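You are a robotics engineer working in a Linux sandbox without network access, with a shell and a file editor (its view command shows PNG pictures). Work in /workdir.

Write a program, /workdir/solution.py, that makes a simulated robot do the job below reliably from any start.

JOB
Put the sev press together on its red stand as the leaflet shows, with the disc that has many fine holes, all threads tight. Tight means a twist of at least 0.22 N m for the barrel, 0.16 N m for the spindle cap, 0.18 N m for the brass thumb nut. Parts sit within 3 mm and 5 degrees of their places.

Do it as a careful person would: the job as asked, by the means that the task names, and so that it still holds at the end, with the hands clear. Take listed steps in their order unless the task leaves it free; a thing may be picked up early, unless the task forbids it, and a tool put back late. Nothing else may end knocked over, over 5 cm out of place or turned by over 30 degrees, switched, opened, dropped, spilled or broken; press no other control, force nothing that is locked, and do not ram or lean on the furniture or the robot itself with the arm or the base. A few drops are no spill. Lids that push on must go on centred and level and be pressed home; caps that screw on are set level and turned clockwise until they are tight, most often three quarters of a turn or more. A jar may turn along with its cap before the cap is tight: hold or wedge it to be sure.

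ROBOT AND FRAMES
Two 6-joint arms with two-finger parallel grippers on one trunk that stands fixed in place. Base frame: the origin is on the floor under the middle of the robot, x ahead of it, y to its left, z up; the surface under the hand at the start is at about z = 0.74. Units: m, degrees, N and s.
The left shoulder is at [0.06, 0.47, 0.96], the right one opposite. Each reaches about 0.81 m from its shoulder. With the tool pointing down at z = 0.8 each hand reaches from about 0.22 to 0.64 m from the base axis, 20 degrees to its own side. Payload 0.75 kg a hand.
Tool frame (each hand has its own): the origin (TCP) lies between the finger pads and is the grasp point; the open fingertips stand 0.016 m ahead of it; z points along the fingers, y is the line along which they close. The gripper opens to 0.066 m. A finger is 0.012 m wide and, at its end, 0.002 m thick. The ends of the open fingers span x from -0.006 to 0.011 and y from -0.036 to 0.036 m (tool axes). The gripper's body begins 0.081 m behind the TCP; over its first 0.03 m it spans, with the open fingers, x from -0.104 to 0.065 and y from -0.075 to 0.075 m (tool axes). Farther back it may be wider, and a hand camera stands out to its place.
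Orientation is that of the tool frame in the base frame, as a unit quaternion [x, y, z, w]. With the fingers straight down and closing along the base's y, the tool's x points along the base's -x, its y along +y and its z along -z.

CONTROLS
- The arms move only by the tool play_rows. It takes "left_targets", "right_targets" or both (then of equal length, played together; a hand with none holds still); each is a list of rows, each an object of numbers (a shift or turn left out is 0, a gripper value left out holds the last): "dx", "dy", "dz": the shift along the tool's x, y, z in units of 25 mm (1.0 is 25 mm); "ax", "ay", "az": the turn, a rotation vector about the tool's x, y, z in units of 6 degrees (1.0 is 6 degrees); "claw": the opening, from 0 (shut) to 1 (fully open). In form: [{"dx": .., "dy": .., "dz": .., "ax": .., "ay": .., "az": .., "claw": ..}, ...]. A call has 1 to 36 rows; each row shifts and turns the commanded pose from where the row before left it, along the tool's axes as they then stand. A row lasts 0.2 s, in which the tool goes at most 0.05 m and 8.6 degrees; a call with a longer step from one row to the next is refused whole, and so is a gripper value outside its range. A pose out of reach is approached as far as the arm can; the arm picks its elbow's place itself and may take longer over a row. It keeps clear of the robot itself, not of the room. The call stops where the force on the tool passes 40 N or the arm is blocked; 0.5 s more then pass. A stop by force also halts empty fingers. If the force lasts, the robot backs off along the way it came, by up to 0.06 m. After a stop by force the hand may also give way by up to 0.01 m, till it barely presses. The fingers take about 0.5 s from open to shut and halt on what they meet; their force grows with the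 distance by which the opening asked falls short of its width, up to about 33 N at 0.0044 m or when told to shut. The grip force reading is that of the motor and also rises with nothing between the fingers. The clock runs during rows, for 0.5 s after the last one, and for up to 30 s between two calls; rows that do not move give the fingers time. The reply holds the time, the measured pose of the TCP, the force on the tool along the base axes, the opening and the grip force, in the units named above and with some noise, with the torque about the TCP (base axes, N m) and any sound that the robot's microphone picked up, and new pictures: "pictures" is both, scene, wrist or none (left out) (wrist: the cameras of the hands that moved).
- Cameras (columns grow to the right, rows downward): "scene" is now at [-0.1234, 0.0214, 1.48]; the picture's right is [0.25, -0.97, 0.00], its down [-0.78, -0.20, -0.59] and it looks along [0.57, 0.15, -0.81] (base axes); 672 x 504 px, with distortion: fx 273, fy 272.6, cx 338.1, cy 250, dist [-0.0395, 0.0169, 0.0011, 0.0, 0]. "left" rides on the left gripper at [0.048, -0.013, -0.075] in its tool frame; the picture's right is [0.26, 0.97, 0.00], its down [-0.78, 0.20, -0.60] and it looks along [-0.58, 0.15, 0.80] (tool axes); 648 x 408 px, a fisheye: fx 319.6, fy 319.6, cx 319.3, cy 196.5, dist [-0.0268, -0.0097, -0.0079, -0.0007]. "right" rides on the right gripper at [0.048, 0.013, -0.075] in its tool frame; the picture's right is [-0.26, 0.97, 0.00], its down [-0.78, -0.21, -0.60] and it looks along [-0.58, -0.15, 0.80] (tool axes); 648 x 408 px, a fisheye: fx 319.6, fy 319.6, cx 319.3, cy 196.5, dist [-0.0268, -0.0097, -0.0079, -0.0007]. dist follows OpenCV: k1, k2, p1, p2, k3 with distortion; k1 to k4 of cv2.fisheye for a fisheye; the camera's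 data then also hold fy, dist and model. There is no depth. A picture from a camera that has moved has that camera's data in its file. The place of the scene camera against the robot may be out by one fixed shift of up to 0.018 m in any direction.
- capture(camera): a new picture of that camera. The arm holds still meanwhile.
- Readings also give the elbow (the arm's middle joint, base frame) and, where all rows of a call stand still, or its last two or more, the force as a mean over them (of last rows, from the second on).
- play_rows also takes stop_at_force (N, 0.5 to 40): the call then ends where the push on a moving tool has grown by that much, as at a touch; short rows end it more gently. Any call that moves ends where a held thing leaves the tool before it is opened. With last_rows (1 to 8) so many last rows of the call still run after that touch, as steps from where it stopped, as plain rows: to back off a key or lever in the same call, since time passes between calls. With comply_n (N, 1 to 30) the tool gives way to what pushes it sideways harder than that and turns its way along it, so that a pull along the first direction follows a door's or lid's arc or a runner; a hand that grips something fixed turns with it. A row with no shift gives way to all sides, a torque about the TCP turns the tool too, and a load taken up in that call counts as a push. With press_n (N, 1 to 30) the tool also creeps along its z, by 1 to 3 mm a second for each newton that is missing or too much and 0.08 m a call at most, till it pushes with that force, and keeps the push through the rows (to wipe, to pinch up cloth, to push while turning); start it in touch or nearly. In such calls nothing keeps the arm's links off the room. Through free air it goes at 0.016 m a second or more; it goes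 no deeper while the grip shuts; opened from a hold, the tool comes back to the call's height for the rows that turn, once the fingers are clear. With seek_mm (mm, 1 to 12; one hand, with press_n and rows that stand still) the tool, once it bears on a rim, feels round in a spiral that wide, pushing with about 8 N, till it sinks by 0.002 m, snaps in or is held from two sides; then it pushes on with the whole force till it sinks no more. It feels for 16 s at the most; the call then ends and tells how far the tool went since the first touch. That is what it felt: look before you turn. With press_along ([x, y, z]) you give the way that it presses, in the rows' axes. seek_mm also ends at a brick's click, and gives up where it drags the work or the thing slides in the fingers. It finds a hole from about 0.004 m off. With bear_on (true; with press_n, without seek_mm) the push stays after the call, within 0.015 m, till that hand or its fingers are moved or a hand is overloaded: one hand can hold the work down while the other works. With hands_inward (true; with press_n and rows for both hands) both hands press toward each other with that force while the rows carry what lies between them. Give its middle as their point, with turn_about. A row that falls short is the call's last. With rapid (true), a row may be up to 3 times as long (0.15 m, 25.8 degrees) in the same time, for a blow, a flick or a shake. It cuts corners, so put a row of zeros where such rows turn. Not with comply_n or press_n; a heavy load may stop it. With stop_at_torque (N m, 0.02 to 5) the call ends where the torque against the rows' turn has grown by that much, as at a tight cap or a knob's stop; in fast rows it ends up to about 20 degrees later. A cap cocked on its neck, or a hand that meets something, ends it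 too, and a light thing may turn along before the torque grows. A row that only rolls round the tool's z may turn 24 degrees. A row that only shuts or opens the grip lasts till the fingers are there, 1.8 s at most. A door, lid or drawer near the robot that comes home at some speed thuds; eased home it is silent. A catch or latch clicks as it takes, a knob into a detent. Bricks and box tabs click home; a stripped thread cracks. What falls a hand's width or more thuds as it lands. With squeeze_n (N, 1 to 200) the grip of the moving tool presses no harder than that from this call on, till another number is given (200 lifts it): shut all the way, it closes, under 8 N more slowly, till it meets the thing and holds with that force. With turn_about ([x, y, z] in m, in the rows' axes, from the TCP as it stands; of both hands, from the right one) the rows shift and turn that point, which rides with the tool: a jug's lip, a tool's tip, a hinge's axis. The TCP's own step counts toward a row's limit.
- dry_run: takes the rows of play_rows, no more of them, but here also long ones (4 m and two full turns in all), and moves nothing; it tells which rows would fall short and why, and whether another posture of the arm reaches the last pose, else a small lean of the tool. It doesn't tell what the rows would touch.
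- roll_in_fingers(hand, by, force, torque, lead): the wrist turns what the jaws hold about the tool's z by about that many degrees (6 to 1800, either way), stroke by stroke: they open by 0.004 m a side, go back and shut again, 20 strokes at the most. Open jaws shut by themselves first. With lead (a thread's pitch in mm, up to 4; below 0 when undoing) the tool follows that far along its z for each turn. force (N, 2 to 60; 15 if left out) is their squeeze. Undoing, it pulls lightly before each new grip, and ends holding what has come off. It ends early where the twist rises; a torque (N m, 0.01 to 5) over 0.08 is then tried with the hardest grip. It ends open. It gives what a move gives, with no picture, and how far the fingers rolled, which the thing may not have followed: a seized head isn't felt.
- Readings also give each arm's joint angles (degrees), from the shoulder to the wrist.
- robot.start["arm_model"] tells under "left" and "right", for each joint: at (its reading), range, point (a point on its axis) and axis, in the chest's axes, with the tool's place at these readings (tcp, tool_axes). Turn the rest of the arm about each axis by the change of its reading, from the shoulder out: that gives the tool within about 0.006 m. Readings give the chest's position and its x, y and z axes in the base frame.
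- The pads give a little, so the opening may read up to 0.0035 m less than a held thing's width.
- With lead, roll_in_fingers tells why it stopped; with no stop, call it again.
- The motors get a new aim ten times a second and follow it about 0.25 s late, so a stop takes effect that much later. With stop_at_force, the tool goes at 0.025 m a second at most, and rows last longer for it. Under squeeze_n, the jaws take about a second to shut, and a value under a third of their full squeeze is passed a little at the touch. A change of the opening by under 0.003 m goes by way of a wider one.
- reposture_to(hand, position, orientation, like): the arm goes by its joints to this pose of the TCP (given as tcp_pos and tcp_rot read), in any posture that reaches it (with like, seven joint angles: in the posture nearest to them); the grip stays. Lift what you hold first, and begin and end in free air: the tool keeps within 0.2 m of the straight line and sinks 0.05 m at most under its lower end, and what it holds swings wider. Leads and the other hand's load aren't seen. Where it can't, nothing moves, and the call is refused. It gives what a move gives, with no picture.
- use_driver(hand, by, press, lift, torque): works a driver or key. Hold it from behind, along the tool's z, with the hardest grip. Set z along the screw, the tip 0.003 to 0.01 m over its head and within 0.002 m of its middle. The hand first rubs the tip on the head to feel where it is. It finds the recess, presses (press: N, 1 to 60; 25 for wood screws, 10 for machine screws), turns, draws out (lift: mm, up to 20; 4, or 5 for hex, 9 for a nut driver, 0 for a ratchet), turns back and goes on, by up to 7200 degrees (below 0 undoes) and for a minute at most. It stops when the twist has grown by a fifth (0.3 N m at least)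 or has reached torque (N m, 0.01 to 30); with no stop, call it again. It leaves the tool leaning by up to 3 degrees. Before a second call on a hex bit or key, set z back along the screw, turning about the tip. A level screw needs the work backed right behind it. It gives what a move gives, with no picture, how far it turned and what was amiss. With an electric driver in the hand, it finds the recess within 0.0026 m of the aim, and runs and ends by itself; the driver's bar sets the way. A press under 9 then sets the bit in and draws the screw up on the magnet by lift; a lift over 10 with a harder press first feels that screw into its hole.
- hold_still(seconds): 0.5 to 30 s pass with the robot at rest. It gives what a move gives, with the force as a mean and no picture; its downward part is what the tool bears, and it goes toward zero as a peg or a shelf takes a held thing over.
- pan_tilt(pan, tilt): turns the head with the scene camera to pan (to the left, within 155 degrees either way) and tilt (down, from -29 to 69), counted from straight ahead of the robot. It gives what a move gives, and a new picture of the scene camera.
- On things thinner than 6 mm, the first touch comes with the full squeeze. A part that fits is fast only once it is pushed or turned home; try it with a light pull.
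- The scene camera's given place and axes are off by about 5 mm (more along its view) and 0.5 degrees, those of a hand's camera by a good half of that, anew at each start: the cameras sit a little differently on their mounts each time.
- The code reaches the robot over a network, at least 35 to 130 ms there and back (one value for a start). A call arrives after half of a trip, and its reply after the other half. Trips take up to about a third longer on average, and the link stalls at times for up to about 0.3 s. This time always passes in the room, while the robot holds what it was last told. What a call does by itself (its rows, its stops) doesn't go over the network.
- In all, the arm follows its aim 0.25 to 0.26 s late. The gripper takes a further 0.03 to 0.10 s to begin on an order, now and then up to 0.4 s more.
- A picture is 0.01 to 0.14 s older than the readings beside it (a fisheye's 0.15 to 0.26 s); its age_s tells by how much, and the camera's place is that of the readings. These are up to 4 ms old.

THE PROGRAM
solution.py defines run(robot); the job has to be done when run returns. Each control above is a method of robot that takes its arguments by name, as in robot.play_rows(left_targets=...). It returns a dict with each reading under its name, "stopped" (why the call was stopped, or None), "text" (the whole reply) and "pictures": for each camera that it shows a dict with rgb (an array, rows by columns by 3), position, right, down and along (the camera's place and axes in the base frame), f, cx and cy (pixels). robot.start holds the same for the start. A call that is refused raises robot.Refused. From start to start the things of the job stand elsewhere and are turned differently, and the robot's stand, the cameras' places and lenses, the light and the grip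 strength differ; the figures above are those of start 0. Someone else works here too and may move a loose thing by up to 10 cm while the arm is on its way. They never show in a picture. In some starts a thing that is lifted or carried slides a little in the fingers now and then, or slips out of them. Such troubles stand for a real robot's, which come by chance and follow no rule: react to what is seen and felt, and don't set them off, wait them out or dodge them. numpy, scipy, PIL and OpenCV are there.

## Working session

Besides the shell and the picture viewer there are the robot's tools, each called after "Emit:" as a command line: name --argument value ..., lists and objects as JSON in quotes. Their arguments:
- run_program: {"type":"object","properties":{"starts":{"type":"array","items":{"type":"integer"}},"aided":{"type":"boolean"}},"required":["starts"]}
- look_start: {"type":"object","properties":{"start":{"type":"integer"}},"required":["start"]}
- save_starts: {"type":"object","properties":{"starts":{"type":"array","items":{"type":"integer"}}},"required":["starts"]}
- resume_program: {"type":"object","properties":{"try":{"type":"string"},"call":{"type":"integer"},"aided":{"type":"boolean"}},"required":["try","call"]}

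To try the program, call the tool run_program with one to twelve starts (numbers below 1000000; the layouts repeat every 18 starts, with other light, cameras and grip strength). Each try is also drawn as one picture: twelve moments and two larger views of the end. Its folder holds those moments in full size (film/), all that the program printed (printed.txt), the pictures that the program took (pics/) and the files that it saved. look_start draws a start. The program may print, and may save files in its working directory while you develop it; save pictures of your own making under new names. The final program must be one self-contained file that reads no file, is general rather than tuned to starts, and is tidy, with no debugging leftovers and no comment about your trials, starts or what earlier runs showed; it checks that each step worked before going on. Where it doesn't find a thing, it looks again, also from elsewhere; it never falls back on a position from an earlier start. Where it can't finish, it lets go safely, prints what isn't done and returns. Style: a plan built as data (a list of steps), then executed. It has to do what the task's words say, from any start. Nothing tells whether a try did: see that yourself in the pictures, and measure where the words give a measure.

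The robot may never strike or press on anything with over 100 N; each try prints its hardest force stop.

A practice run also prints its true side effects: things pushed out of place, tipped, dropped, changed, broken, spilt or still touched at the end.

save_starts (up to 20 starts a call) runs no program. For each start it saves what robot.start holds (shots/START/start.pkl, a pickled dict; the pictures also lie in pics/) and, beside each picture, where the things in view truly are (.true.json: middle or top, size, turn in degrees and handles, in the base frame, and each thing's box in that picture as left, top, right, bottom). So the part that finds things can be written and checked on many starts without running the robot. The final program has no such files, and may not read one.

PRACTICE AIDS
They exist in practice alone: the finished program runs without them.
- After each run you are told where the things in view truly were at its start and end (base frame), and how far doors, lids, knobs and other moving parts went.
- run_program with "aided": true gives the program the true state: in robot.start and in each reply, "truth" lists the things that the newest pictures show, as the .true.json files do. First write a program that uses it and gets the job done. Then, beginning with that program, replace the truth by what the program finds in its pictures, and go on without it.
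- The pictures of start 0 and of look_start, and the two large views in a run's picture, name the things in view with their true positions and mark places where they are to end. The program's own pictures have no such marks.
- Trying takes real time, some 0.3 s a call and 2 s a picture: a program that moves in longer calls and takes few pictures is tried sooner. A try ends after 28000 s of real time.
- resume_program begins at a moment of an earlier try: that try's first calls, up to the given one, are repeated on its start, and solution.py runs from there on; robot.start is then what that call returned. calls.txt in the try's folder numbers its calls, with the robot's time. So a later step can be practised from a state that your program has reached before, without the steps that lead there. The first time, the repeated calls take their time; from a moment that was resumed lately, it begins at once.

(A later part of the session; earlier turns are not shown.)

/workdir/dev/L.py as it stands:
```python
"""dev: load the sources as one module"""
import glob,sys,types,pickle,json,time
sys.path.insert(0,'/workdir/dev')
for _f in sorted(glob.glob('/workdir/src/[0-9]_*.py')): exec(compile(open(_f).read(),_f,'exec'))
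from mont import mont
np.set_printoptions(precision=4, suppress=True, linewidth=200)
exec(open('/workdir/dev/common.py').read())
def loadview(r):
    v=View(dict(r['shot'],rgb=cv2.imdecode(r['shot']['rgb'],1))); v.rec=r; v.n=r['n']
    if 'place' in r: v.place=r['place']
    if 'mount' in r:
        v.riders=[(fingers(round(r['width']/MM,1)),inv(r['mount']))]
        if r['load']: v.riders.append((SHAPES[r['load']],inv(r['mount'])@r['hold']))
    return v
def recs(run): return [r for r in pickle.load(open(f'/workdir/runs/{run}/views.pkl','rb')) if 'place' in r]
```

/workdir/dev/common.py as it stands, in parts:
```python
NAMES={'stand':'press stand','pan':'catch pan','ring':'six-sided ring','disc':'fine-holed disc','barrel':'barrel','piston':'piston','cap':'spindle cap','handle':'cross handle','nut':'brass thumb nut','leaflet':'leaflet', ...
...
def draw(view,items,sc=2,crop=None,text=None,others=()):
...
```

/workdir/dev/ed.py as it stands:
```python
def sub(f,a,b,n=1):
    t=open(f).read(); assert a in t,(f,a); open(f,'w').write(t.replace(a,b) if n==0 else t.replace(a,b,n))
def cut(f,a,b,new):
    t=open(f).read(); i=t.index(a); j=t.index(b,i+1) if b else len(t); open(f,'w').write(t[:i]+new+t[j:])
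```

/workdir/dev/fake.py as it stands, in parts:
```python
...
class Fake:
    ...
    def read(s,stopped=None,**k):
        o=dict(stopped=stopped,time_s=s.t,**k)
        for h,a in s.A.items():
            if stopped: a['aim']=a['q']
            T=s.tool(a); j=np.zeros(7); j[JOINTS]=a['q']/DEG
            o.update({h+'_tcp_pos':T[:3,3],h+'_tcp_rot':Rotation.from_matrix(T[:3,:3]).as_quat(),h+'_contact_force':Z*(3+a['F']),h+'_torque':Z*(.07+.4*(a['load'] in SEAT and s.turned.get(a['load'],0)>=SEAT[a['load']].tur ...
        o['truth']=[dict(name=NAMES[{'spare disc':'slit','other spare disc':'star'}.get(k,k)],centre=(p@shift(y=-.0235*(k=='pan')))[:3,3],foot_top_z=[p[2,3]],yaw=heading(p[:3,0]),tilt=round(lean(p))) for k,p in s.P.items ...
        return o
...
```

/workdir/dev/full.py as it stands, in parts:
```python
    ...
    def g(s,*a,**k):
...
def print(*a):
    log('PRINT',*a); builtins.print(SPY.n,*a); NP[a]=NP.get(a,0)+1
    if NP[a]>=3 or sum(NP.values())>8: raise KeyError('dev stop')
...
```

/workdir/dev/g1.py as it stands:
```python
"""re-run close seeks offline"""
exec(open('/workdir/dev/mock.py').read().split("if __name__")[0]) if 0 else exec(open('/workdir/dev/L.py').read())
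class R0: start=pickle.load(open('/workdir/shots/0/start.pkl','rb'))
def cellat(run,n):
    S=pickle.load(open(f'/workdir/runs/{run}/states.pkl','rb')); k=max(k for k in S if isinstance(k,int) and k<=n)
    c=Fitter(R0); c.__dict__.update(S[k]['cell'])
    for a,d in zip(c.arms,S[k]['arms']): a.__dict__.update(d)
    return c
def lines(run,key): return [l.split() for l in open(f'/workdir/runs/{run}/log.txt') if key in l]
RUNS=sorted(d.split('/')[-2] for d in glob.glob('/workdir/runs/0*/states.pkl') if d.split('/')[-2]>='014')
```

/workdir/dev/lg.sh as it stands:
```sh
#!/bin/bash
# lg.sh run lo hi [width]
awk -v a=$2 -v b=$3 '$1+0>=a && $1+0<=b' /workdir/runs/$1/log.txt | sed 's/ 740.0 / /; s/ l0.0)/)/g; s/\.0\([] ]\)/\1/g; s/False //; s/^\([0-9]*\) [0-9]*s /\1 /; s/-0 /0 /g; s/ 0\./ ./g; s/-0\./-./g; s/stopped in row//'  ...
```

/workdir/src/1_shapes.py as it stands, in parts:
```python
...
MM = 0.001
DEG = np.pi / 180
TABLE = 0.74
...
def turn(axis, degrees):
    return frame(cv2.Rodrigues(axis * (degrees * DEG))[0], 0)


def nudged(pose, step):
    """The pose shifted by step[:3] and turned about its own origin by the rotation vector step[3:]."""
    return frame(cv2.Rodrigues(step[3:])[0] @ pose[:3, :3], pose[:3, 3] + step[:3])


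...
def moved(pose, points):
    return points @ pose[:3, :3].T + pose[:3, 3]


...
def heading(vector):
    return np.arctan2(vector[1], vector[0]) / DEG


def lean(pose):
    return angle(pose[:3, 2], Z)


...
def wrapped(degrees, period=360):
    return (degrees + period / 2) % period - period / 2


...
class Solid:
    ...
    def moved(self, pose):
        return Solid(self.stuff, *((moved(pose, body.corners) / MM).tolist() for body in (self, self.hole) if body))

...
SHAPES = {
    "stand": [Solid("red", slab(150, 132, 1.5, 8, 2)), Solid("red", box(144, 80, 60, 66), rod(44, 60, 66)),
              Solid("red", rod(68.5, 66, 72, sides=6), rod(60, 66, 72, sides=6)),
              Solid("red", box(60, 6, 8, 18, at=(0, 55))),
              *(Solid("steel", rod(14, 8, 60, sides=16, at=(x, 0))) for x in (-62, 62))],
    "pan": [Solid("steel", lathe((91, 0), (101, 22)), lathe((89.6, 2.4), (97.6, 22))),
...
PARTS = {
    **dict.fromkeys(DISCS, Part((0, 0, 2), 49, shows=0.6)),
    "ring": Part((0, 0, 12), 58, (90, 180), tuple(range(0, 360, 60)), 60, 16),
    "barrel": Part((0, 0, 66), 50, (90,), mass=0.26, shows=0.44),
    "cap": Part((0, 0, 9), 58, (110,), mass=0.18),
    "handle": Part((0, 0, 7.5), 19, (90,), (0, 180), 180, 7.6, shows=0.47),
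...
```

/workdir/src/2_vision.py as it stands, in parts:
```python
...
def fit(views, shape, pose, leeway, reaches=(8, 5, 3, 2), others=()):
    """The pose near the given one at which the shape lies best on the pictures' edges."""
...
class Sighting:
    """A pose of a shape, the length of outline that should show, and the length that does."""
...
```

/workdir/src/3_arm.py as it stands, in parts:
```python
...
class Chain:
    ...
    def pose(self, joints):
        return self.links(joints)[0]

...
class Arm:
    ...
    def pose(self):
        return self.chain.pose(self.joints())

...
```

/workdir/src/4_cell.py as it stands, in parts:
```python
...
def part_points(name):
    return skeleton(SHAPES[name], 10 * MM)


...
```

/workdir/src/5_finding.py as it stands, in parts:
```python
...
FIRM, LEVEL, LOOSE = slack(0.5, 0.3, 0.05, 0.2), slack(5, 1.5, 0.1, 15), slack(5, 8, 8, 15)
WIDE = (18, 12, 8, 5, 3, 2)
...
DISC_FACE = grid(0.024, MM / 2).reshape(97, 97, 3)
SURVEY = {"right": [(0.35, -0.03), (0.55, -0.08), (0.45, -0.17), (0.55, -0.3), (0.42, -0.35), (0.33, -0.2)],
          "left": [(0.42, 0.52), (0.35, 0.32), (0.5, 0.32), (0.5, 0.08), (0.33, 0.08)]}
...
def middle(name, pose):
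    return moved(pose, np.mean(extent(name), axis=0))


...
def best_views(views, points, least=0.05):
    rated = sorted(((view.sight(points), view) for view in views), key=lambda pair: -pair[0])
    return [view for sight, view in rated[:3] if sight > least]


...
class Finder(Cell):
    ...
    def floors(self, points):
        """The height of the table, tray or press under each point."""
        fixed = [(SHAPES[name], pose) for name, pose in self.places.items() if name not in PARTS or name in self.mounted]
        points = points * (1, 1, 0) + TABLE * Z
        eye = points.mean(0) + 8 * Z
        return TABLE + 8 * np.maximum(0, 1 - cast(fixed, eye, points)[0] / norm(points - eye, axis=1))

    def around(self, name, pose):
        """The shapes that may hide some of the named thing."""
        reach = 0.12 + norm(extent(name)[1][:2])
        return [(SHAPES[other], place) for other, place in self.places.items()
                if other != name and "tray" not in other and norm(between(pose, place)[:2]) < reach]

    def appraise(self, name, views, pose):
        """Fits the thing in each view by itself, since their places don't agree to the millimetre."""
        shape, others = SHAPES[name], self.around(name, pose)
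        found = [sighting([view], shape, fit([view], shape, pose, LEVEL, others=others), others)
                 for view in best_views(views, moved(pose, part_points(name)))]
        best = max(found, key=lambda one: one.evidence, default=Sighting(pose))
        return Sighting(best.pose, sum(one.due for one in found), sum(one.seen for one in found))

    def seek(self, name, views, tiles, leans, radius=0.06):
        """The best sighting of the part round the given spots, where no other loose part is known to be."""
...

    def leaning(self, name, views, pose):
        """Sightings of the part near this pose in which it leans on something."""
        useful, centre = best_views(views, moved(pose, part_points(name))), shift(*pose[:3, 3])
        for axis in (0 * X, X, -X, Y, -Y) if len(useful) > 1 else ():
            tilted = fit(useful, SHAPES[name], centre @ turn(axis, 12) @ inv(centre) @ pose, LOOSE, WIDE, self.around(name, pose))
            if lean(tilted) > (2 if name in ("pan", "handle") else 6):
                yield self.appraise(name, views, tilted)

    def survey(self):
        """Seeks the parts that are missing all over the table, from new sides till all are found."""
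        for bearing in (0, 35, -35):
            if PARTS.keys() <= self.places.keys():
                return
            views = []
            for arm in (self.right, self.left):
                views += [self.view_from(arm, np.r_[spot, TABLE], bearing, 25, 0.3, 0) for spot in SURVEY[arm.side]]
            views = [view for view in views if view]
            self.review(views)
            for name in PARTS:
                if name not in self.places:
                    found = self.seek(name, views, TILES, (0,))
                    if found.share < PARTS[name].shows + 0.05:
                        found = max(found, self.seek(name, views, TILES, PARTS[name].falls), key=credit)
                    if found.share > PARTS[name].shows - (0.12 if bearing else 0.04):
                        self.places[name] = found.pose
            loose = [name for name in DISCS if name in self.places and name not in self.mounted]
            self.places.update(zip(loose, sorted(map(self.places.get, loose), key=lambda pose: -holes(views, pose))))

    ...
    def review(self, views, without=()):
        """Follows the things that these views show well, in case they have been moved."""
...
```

View /tmp/s.png

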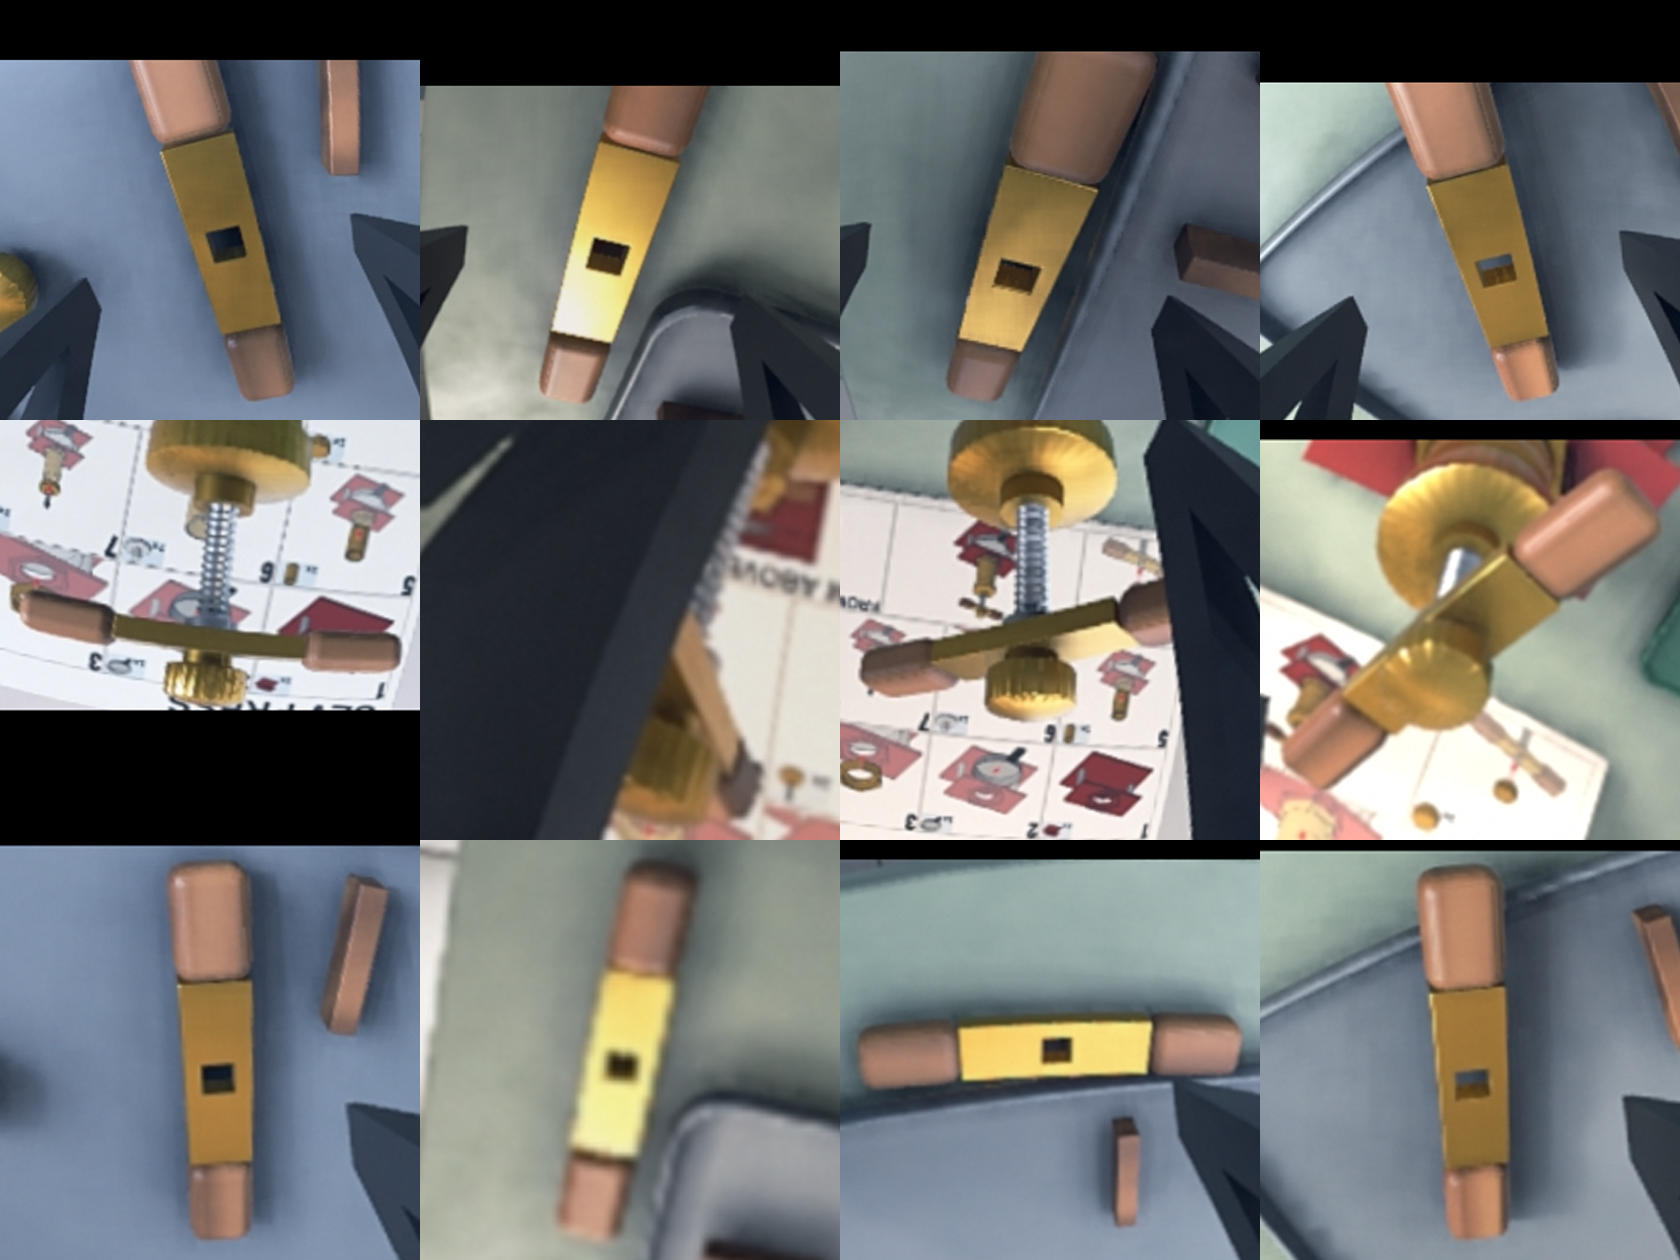

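```bash
cd /workdir && cp -r src src_020 && cat dev/reg.py dev/ed.py; python3 - <<'E'
exec(open('/workdir/dev/ed.py').read())
cut('src/5_finding.py','    def leaning(','    def survey(','''    def leaning(self, name, views, pose):
        """Sightings of the part near this pose in which it leans on something."""
        useful = best_views(views, moved(pose, part_points(name)))
        along, across = pose[:3, 0], np.cross(Z, pose[:3, 0])
        tips = (4 * across, 8 * across) if name == "handle" else (12 * along, 12 * across)
        for tip in (0 * Z, *tips, *np.negative(tips)) if len(useful) > 1 else ():
            start = nudged(pose, np.r_[4 * MM * tip.any() * Z, tip * DEG])
            tilted = fit(useful, SHAPES[name], start, LOOSE, WIDE, self.around(name, pose))
            if name == "handle":  # its flanks are too dark to tell how it is rolled
                tilted = tilted @ turn(X, wrapped(heading(tilted[2, 1:3]), 90))
            if lean(tilted) > (2 if name in ("pan", "handle") else 6):
                yield self.appraise(name, views, tilted)

''')
E
sed -n 105,125p src/5_finding.py
```

```text
"""share of noted items in stored views, with the highlights stretched by several amounts"""
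exec(open('/workdir/dev/g1.py').read())
_looks=looks
def looks(rgb):
    o=_looks(rgb); red, green, blue = np.moveaxis(np.log(rgb + 12), -1, 0)
    o['brass']=ramp((green-blue)*(1+K*ramp(rgb[...,0],150,200)),.22,.5)*ramp(red-green,-.2,0); return o
KS=(0,.4,.7,1); out={}
for run in RUNS[int(sys.argv[1])::2]:
    cnt={}
    for r in recs(run):
        for k,p in r.get('items',[])[:1]:
            cnt[k]=cnt.get(k,0)+1
            if cnt[k]>5 or r['side']=='scene': continue
            v=loadview(r); raw=cv2.imdecode(r['shot']['rgb'],1).astype(np.float32); g=v.white/240; row=[]
            for K in KS:
                v.maps={}
                row.append(sighting([v],SHAPES[k],fit([v],SHAPES[k],p,LEVEL)).share)
            out.setdefault(k,[]).append(row+[int(run[9:])])
pickle.dump(out,open('/tmp/reg%s.pkl'%sys.argv[1],'wb'))
def sub(f,a,b,n=1):
    t=open(f).read(); assert a in t,(f,a); open(f,'w').write(t.replace(a,b) if n==0 else t.replace(a,b,n))
def cut(f,a,b,new):
    t=open(f).read(); i=t.index(a); j=t.index(b,i+1) if b else len(t); open(f,'w').write(t[:i]+new+t[j:])
            if useful:
                shifts[:, 2] = self.floors(tile + shifts) - TABLE
                poses = [shift(*tile[:2], TABLE) @ rest for rest in rests(name, leans)]
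                rated += peaks(useful, SHAPES[name], poses, shifts, step)
        poses = [pose for tip in leans for pose in likeliest([p for p in rated if abs(lean(p[1]) - tip) < 1], 5)]
        poses += [self.places[name]] if name in self.places else []
        found = sorted((self.appraise(name, views, pose) for pose in poses), key=credit)[-2:]
        if name == "pan":
            found = [self.appraise(name, views, with_handle(views, one.pose)) for one in found]
        best = max(found, key=credit, default=Sighting(np.eye(4)))
        askew = [rival for one in found if best.share < 0.8 for rival in self.leaning(name, views, one.pose)]
        return max([best, *(rival for rival in askew if rival.share > best.share + 0.07)], key=credit)

    def leaning(self, name, views, pose):
        """Sightings of the part near this pose in which it leans on something."""
        useful = best_views(views, moved(pose, part_points(name)))
        along, across = pose[:3, 0], np.cross(Z, pose[:3, 0])
        tips = (4 * across, 8 * across) if name == "handle" else (12 * along, 12 * across)
        for tip in (0 * Z, *tips, *np.negative(tips)) if len(useful) > 1 else ():
            start = nudged(pose, np.r_[4 * MM * tip.any() * Z, tip * DEG])
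            tilted = fit(useful, SHAPES[name], start, LOOSE, WIDE, self.around(name, pose))
```

```bash
cd /workdir && export OPENBLAS_NUM_THREADS=1 && cat > dev/hreg.py <<'E'
exec(open('/workdir/dev/g1.py').read())
name=sys.argv[1]
for run in RUNS[int(sys.argv[2])::2]:
    L=[l for l in lines(run,f'seek {name} 2 1')]
    if not L: continue
    R=recs(run)
    for l in L:
        n=int(l[0]); c=cellat(run,n); vs=[loadview(r) for r in R if r['n']<=n][-2:]
        p=[p for k,p in vs[-1].rec['items'] if k==name][0]
        c.review(vs,[name]); c.places.pop(name,None)
        got=[]; f0=c.leaning
        def spy(*a):
            for x in f0(*a): got.append(x); yield x
        c.leaning=spy
        f=c.seek(name,vs,[middle(name,p)],(0,*PARTS[name].falls),.03)
        if not got: got=list(f0(name,vs,f.pose))
        m=inv(c.places['stand'])@f.pose
        t=[t for t in vs[-1].rec['truth'] if t['name']==NAMES[name]]
        print(run[4:],n,'%.2f l%.1f z%.1f'%(f.share,lean(f.pose),middle(name,f.pose)[2]*1e3),'true',t and (t[0]['tilt'],t[0]['centre'][2]),'was',l[6],'|',' '.join('%.2f:%.0f'%(g.share,lean(g.pose)) for g in sorted(got,key=lambda g:-g.share)[:3]),flush=True)
E
python3 dev/hreg.py handle 0 > /tmp/h0 2>&1 & python3 dev/hreg.py handle 1 > /tmp/h1 2>&1; wait; cat /tmp/h0 /tmp/h1
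```

```text
start41 504 0.84 l0.0 z750.4 true (0, 0.751) was 0.83/88 | 
start41 534 0.51 l0.0 z750.2 true (0, 0.751) was 0.60/33 | 0.54:90 0.53:5 0.52:5
start43 689 0.82 l0.0 z748.9 true (0, 0.751) was 0.80/81 | 
start51 507 0.43 l0.0 z750.1 true (0, 0.76) was 0.69/54 | 0.40:90 0.39:90 0.39:90
start38 741 0.76 l0.0 z751.0 true (5, 0.756) was 0.75/76 | 0.77:4 0.77:4 0.77:4
start38 770 0.60 l0.0 z746.7 true (0, 0.747) was 0.58/32 | 0.46:90 0.46:90 0.46:90
start40 791 0.75 l0.0 z752.0 true (8, 0.757) was 0.84/94 | 0.80:4 0.80:4 0.80:4
start40 821 0.86 l0.0 z744.9 true (0, 0.747) was 0.84/89 | 
start54 512 0.85 l0.0 z745.5 true (0, 0.747) was 0.85/90 | 
start54 536 0.84 l0.0 z745.6 true (0, 0.747) was 0.88/96 | 
start54 560 0.84 l0.0 z745.4 true (0, 0.747) was 0.86/94 | 
start62 614 0.80 l0.0 z756.4 true (5, 0.759) was 0.82/87 | 
start62 771 0.83 l6.8 z967.9 true (12, 0.968) was 0.85/81 | 0.83:7 0.82:7 0.82:7
start64 668 0.52 l0.0 z746.7 true (7, 0.754) was 0.54/18 | 0.58:8 0.57:8 0.57:8
start64 682 0.58 l0.0 z746.6 true (7, 0.754) was 0.57/21 | 0.56:8 0.56:8 0.56:7
start64 696 0.53 l0.0 z746.7 true (7, 0.754) was 0.63/30 | 0.50:12 0.50:12 0.50:12
start41 508 0.85 l0.0 z749.9 true (0, 0.751) was 0.83/91 | 0.57:5
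start41 537 0.59 l5.5 z751.3 true (0, 0.751) was 0.53/18 | 0.59:6 0.53:90 0.53:90
start41 553 0.66 l0.0 z749.6 true (0, 0.751) was 0.64/37 | 0.59:90 0.59:90 0.59:90
start42 519 0.79 l0.0 z746.6 true (0, 0.747) was 0.79/83 | 0.43:90 0.43:90 0.42:90
start50 546 0.73 l0.0 z751.5 true (0, 0.76) was 0.73/67 | 0.41:90 0.41:90 0.41:90
start47 1018 0.65 l0.0 z748.0 true (8, 0.756) was 0.80/85 | 0.70:8 0.70:8 0.70:8
start47 1053 0.15 l0.0 z752.1 true (4, 0.756) was 0.16/-45 | 0.15:3 0.14:3 0.14:3
start47 1057 0.69 l4.5 z754.1 true (4, 0.756) was 0.70/59 | 0.69:5 0.69:5 0.68:5
start47 1086 0.83 l0.0 z746.5 true (0, 0.747) was 0.84/61 | 
start52 685 0.78 l0.0 z751.1 true (0, 0.751) was 0.79/79 | 0.48:90 0.46:90 0.45:90
start55 651 0.78 l0.0 z749.7 true (0, 0.751) was 0.78/81 | 0.40:90 0.40:90 0.39:90
start55 680 0.69 l0.0 z746.9 true (0, 0.747) was 0.64/40 | 0.63:5 0.63:3 0.54:90
start63 743 0.79 l0.0 z745.6 true (0, 0.747) was 0.79/63 | 0.46:90 0.45:90 0.44:90
start63 769 0.79 l0.0 z745.9 true (0, 0.747) was 0.79/63 | 0.58:90 0.57:90 0.51:90
start63 796 0.75 l0.0 z747.1 true (0, 0.747) was 0.78/52 | 0.39:90 0.39:90 0.39:90
start63 823 0.88 l0.0 z745.8 true (0, 0.747) was 0.87/95 | 
start67 581 0.80 l0.0 z746.0 true (0, 0.747) was 0.80/85 | 0.43:90 0.42:90 0.40:90
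start67 611 0.80 l0.0 z746.2 true (0, 0.747) was 0.80/85 | 0.75:3 0.73:2 0.73:2
start67 644 0.75 l0.0 z750.6 true (0, 0.751) was 0.75/69 | 0.74:4 0.74:3 0.74:3
```

```bash
cd /workdir && export OPENBLAS_NUM_THREADS=1 && python3 - <<'E'
exec(open('/workdir/dev/ed.py').read())
sub('src/5_finding.py','''        best = max(found, key=credit, default=Sighting(np.eye(4)))
''','''        if name == "handle":
            found = [self.propped(views, self.propped(views, one)) for one in found]
        best = max(found, key=credit, default=Sighting(np.eye(4)))
''')
sub('src/5_finding.py','''    def leaning(self''','''    def propped(self, views, found):
        """The handle's sighting, raised and tipped so that it rests on the rails or the rim under it, if it shows so."""
        pose, under = found.pose, moved(found.pose, HANDLE_UNDERSIDE)
        lacking = self.floors(under) - under[:, 2]
        rise, tip = min(((lacking + tip * HANDLE_UNDERSIDE[:, 0]).max(), tip) for tip in np.radians(range(-15, 16)))
        rested = self.appraise("handle", views, nudged(pose, np.r_[rise * Z, tip * pose[:3, 1]]))
        return rested if lean(pose) < 20 and rested.share > found.share - 0.1 else found

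    def leaning(self''')
sub('src/5_finding.py','''SURVEY = {''','''HANDLE_UNDERSIDE = MM * np.array([(x, y, 3.2 * (abs(x) < 35)) for x, y in product(range(-57, 58), (-6, 0, 6))])
SURVEY = {''')
E
python3 dev/hreg.py handle 0 > /tmp/h0 2>&1 & python3 dev/hreg.py handle 1 > /tmp/h1 2>&1; wait; cat /tmp/h0 /tmp/h1
```

```text
start41 504 0.84 l0.0 z750.6 true (0, 0.751) was 0.83/88 | 
start41 534 0.51 l0.0 z750.3 true (0, 0.751) was 0.60/33 | 0.54:90 0.53:5 0.53:5
start43 689 0.82 l0.0 z748.9 true (0, 0.751) was 0.80/81 | 
start51 507 0.74 l0.0 z760.1 true (0, 0.76) was 0.69/54 | 0.40:90 0.39:90 0.39:90
start38 741 0.74 l3.0 z755.0 true (5, 0.756) was 0.75/76 | 0.77:4 0.77:4 0.77:4
start38 770 0.60 l0.0 z746.7 true (0, 0.747) was 0.58/32 | 0.46:90 0.46:90 0.46:90
start40 791 0.75 l0.0 z751.8 true (8, 0.757) was 0.84/94 | 0.80:4 0.80:4 0.80:4
start40 821 0.86 l0.0 z744.9 true (0, 0.747) was 0.84/89 | 
start54 512 0.85 l0.0 z745.5 true (0, 0.747) was 0.85/90 | 
start54 536 0.84 l0.0 z745.6 true (0, 0.747) was 0.88/96 | 
start54 560 0.84 l0.0 z745.4 true (0, 0.747) was 0.86/94 | 
start62 614 0.81 l0.0 z756.4 true (5, 0.759) was 0.82/87 | 
start62 771 0.82 l6.9 z967.9 true (12, 0.968) was 0.85/81 | 0.82:7 0.82:7 0.82:7
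start64 668 0.58 l8.1 z751.1 true (7, 0.754) was 0.54/18 | 0.58:8 0.57:8 0.57:9
start64 682 0.55 l4.0 z751.6 true (7, 0.754) was 0.57/21 | 0.58:8 0.56:8 0.56:8
start64 696 0.53 l4.0 z751.5 true (7, 0.754) was 0.63/30 | 0.53:13 0.50:12 0.50:13
start41 508 0.85 l0.0 z750.0 true (0, 0.751) was 0.83/91 | 0.80:4
start41 537 0.60 l0.0 z749.6 true (0, 0.751) was 0.53/18 | 0.53:90 0.53:90 0.52:90
start41 553 0.66 l0.0 z749.7 true (0, 0.751) was 0.64/37 | 0.59:90 0.59:90 0.59:90
start42 519 0.80 l0.0 z746.6 true (0, 0.747) was 0.79/83 | 0.43:90 0.43:90 0.42:90
start50 546 0.78 l0.0 z758.6 true (0, 0.76) was 0.73/67 | 0.41:90 0.41:90 0.41:90
start47 1018 0.73 l7.0 z754.2 true (8, 0.756) was 0.80/85 | 0.72:10 0.71:10 0.71:9
start47 1053 0.16 l0.0 z752.0 true (4, 0.756) was 0.16/-45 | 0.15:3 0.14:3
start47 1057 0.69 l3.0 z753.5 true (4, 0.756) was 0.70/59 | 0.70:5 0.70:5 0.69:4
start47 1086 0.83 l0.0 z746.5 true (0, 0.747) was 0.84/61 | 
start52 685 0.78 l0.0 z751.1 true (0, 0.751) was 0.79/79 | 0.48:90 0.46:90 0.45:90
start55 651 0.78 l0.0 z749.6 true (0, 0.751) was 0.78/81 | 0.40:90 0.40:90 0.39:90
start55 680 0.63 l0.0 z746.2 true (0, 0.747) was 0.64/40 | 0.63:3 0.63:5 0.62:4
start63 743 0.78 l0.0 z745.7 true (0, 0.747) was 0.79/63 | 0.46:90 0.45:90 0.44:90
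start63 769 0.79 l0.0 z745.9 true (0, 0.747) was 0.79/63 | 0.58:90 0.57:90 0.51:90
start63 796 0.76 l0.0 z747.1 true (0, 0.747) was 0.78/52 | 0.39:90 0.39:90 0.39:90
start63 823 0.88 l0.0 z745.8 true (0, 0.747) was 0.87/95 | 
start67 581 0.80 l0.0 z746.0 true (0, 0.747) was 0.80/85 | 0.43:90 0.42:90 0.40:90
start67 611 0.80 l0.0 z746.2 true (0, 0.747) was 0.80/85 | 0.75:3 0.74:2 0.73:2
start67 644 0.74 l0.0 z750.6 true (0, 0.751) was 0.75/69 | 0.74:4 0.74:3 0.74:3
```

```bash
cd /workdir && export OPENBLAS_NUM_THREADS=1 && cat > /tmp/t1.py <<'E'
exec(open('/workdir/dev/g1.py').read())
ims=[]
for run,n in (('018_start40',791),('020_start62',614)):
    R=recs(run); c=cellat(run,n); vs=[loadview(r) for r in R if r['n']<=n][-2:]
    p=[p for k,p in vs[-1].rec['items'] if k=='handle'][0]
    c.review(vs,['handle']); c.places.pop('handle')
    f=c.seek('handle',vs,[middle('handle',p)],(0,),.03)
    for q in (f.pose,p):
        under=moved(q,HANDLE_UNDERSIDE); print(((c.floors(under)-TABLE)*1e3).reshape(-1,3).max(1).round().astype(int)[::3])
    g=c.propped(vs,Sighting(f.pose)); print(g.share,lean(g.pose),middle('handle',g.pose))
    for v in vs:
        it=[(SHAPES['handle'],f.pose),(SHAPES['grey tray'],c.places['grey tray'])]
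        ims.append(draw(v,it,1.2,None,str(n),it))
cv2.imwrite('/tmp/s.png',np.vstack([np.hstack(ims[:2]),np.hstack(ims[2:4])]))
E
python3 /tmp/t1.py
```

```text
[ 4  4  4  4  4  4  4  4  4  4  4  4  4  4  4  4  4  4  4  4  4  4  4  4  4  4  4  4  4  4  4  4  4  5  7  9 10 10 10]
[ 4  4  4  4  4  4  4  4  4  4  4  4  4  4  4  4  4  4  4  4  4  4  4  4  4  4  4  4  4  6  9  9 10 10 10 10 10 10 10]
0.7354087216327829 3.013511512856952 [ 0.3202 -0.1698  0.7547]
[0 0 0 9 9 9 9 9 9 8 4 4 4 4 4 4 4 9 9 9 9 9 8 4 4 4 4 4 4 4 9 9 9 9 9 9 4 4 4]
[9 9 6 4 4 4 4 4 4 4 9 9 9 9 9 9 7 4 4 4 4 4 4 4 9 9 9 9 9 9 8 4 4 4 4 4 4 4 4]
0.7958570425230609 0.0101772546155294 [ 0.3212 -0.0729  0.7564]
```

View /tmp/s.png

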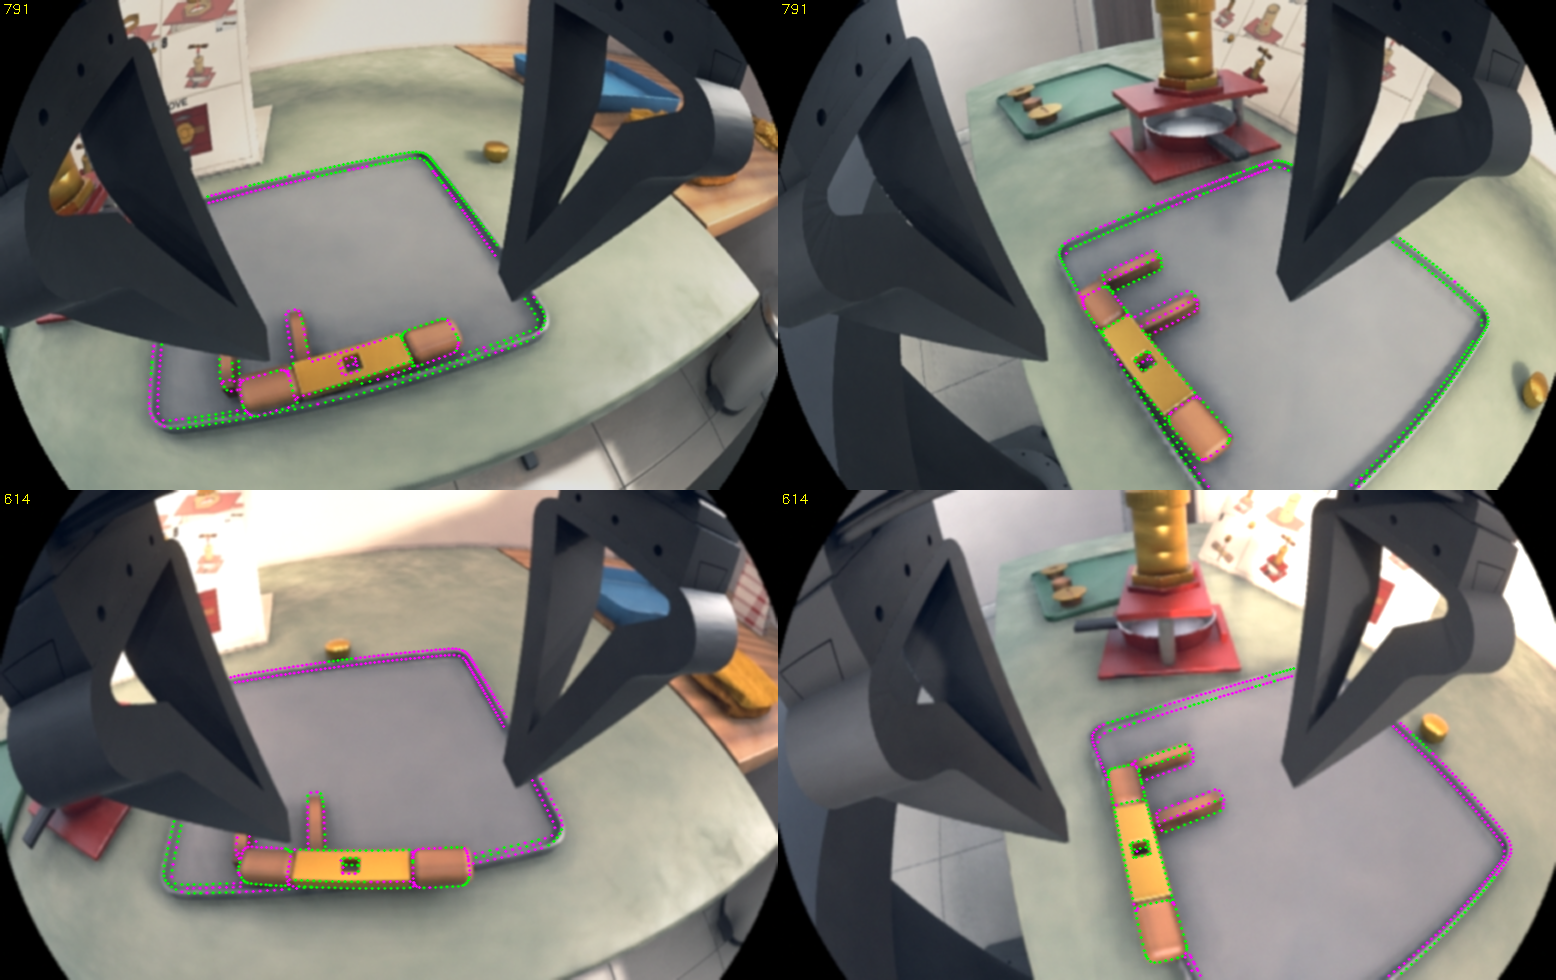

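```bash
cd /workdir && sed -i 's/product(range(-57, 58), (-6, 0, 6))/product(range(-57, 58), range(-8, 9, 4))/' src/5_finding.py; dev/lg.sh 020_start62 605 800 150 | awk '!/advance/ || ++k%3==1'; cat runs/020_start55/printed.txt;  dev/lg.sh 020_start55 63 125 150
```

```text
605 press 2 .63/242 [-1 0 0 | 0 0 -0] true (441 167 y-111.0)
605 MEASURE cap .74/162 (-.6 .7 148.7 y178.5) true (0 0 149 y150 t0)
605 MARK cap
609 SQUARE (0 0 149 y-113.5) (0 0 149 y150 t0)
614 seek handle 2 1 .82/87 (260 -19.4 4.6 y-167.1) true (263.3 -18.9 10 y-167 t5)
614 PICK left handle tilt (-20, 0) eff .39 open 33 (324 -72.4 744.3 y82.8)
618 confirm handle .64 [-3.9 -2.8 1.8 | 0 0 -.5]
620 confirm handle .60 [0.6 -.7 0 | 0 0 .3]
627 advance left .1 [-.7 1.5 -.4 | .1 0 .2] P 4.7 
631 inhand handle [-.9 1.2 -.3 | 0 0 -1.4] .50 (262.9 -21 33.1 y-165.7 l0.9) true (261 -18.7 37 y-166 t3) w .0184
633 inhand handle [-.2 .1 -.2 | 0 0 .8] .52 (-3.4 -1.2 257.9 y-114.1 l0.4) true (-4.2 -5.9 260 y-114 t3) w .0184
633 press 1 .76/37 [-.4 .1 0 | 0 0 -0] true (441 167 y-111.0)
635 inhand handle [0.1 0 -.1 | 0 0 -0] .52 (0.8 -.6 244.3 y-113.5 l0.5) true (1.2 -6 246 y-113 t3) w .0184
635 press 1 .73/27 [-.3 .1 0 | 0 0 -0] true (441 167 y-111.0)
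674 advance left 13.5 [1.3 -1.8 13.5 | -.6 -1.1 .1] P 15.7 (2.4 -3.4 231 y-100 t2)
701 advance left 13.4 [0.7 -.5 13.4 | -.5 -.3 .1] P 12.2 (-.1 -5.4 232 y-114 t1)
729 advance left 13.5 [1.2 -.3 13.5 | -.8 -.8 .1] P 17.3 (-2.1 -2.9 231 y-128 t1)
747   + left hand out of reach, approached as far as the arm can row 1 (row 1: the arm can't take that pose from this posture; short by 0 m and 4 degr
753 press 2 .66/167 [0.3 -.3 0 | 0 0 .1] true (441 167 y-111.0)
753 MEASURE handle .82/205 (-.2 -.5 222.1 y-104.3 l12.0) true (0.7 -1.9 212 y-104 t12)
753 PRINT Trouble: the handle doesn't sit right; trying again.
759 press 2 .58/470 [0.2 .7 0 | 0 0 -.1] true (441 167 y-111.0)
763 press 2 .62/176 [-.4 -.7 0 | 0 0 -0] true (441 167 y-111.0)
763 MEASURE handle .81/208 (-.3 -.5 222.2 y-104 l11.9) true (0.7 -1.9 212 y-104 t12)
767 SQUARE (0 0 149 y-35.5) (0 0 149 y151 t0)
771 seek handle 2 1 .85/81 (-1.1 0 222.4 y-104.4 l11.9) true (0.7 -1.9 212 y-104 t12)
771 PICK left handle tilt (0, 0) eff .08 open 33 (431.3 166.2 962.1 y145.4 l11.9)
773 confirm handle .66 [1.5 -1.6 -.9 | 0 0 .6]
775 confirm handle .60 [-2.1 1.5 .9 | 0 0 -0]
785 inhand handle [-.3 -.2 -.1 | 0 0 0] .61 (-.3 -1.3 251.6 y-103.8 l11.7) true (0.7 -1.9 241 y-104 t12) w .0186
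787 inhand handle [0 .1 -.3 | 0 0 -.1] .60 (0.4 -.9 255.9 y144.7 l0.2) true (1.7 -1.5 253 y144 t1) w .0186
787 press 1 .81/114 [3 1.9 0 | 0 0 -.2] true (441 167 y-111.0)
789 inhand handle [0 0 0 | 0 0 -0] .63 (-1.2 -1.3 242.9 y144.5 l0.1) true (-2.2 .2 240 y144 t1) w .0186
789 press 1 .80/135 [0 -.1 0 | 0 0 -0] true (441 167 y-111.0)
100 Trouble: the pan sits askew in the fingers; trying again.
1011 The sev press is put together.
66 press 2 .76/431 [0.2 -.2 0 | 0 0 -.1] true (341 71 y-61.0)
70 seek pan 2 1 .70/82 (-216.1 227.8 3.9 y61.8) true (-213.7 226.1 4 y63 t0)
70 PICK left pan tilt (0, 1) eff .05 open 32 (434.6 366 743.8 y0.0)
72 confirm pan .77 [0.2 -.8 -1 | 0 0 .8]
74 confirm pan .78 [-.1 .1 -.3 | 0 0 0]
79 advance left 0 [-1 .4 0 | .1 .1 0] P 5.1 
83 inhand pan [-.5 .5 -.1 | 0 0 .8] .80 (-216.9 225.4 32.2 y62 l0.2) true (-214.4 224.7 33 y62 t0) w .0173
85 inhand pan [0 -.1 0 | 0 0 0] .76 (-2.5 -105.5 83.2 y-.7 l0.8) true (-1.9 -105.8 79 y0 t1) w .0173
85 press 1 .00/0 [0 0 0 | 0 0 0] true (341 71 y-61.0)
86   + left hand out of reach, approached as far as the arm can row 2 (row 2: the arm would meet the robot's body; short by .004 m and 0 degrees)
87 inhand pan [-.4 .2 6.3 | 0 -.3 -.5] .49 (-1.3 -105.7 68.5 y-.1 l0.2) true (-1.6 -109.4 37 y0 t19) w .0175
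87 press 1 .00/0 [0 0 0 | 0 0 0] true (341 71 y-61.0)
88   + left hand out of reach, approached as far as the arm can row 4 (row 4: the arm would meet the robot's body; short by .006 m and 0 degrees)
89 inhand pan [0.4 -1 0 | 0 0 -.6] .38 (1.3 -96.1 54.5 y0.7 l1.0) true (0.7 -108.6 -5 y1 t36) w .0173
89 press 1 .00/0 [0 0 0 | 0 0 0] true (341 71 y-61.0)
91 inhand pan [-1 .1 -.1 | 0 0 -.3] .35 (0.8 -72.8 19.2 y-.8 l0.6) true (0 -110 -2 y-2 t15) w .0173
91 press 1 .00/0 [0 0 0 | 0 0 0] true (370 88 y-60.0)
93 inhand pan [-.4 .2 -.1 | 0 0 .2] .35 (0.5 -37.2 21.5 y-1 l0.1) true (3.9 -109.3 1 y4 t15) w .0173
93 press 1 .00/47 [0 0 0 | 0 0 0] true (403 98 y-66.0)
100 PRINT Trouble: the pan sits askew in the fingers; trying again.
100 LAY left pan (444.6 297.1 744 y59.3)
102 inhand pan [0.2 .3 14.4 | 0 -7.5 -.1] .34 (-146.9 173.7 7.7 y119.5 l6.5) true (-169.1 47.7 18 y129 t18) w .0171
106 advance left -.8 [1 -1 -.8 | .4 -.2 -.4] P 2.9 (-173 78.4 4 y130 t23)
116 MOVED stand [93.5 36.2 71.2 | 0 0 -9.5]
116 press 2 .81/404 [93.5 36.2 0 | 0 0 -9.5] true (433 108 y-71.0)
120 MOVED green tray [0.6 8 -2.7 | 0 0 2.3]
120 seek pan 2 1 .80/102 (-174.2 78.2 3.6 y131.0) true (-173.4 78.2 4 y132 t0)
120 PICK left pan tilt (-10, 1) eff .05 open 32 (447.6 294.1 743.6 y59.7)
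122 confirm pan .75 [0.1 .3 -.4 | 0 0 2.7]
124 confirm pan .74 [0 .1 0 | 0 0 -.1]
```

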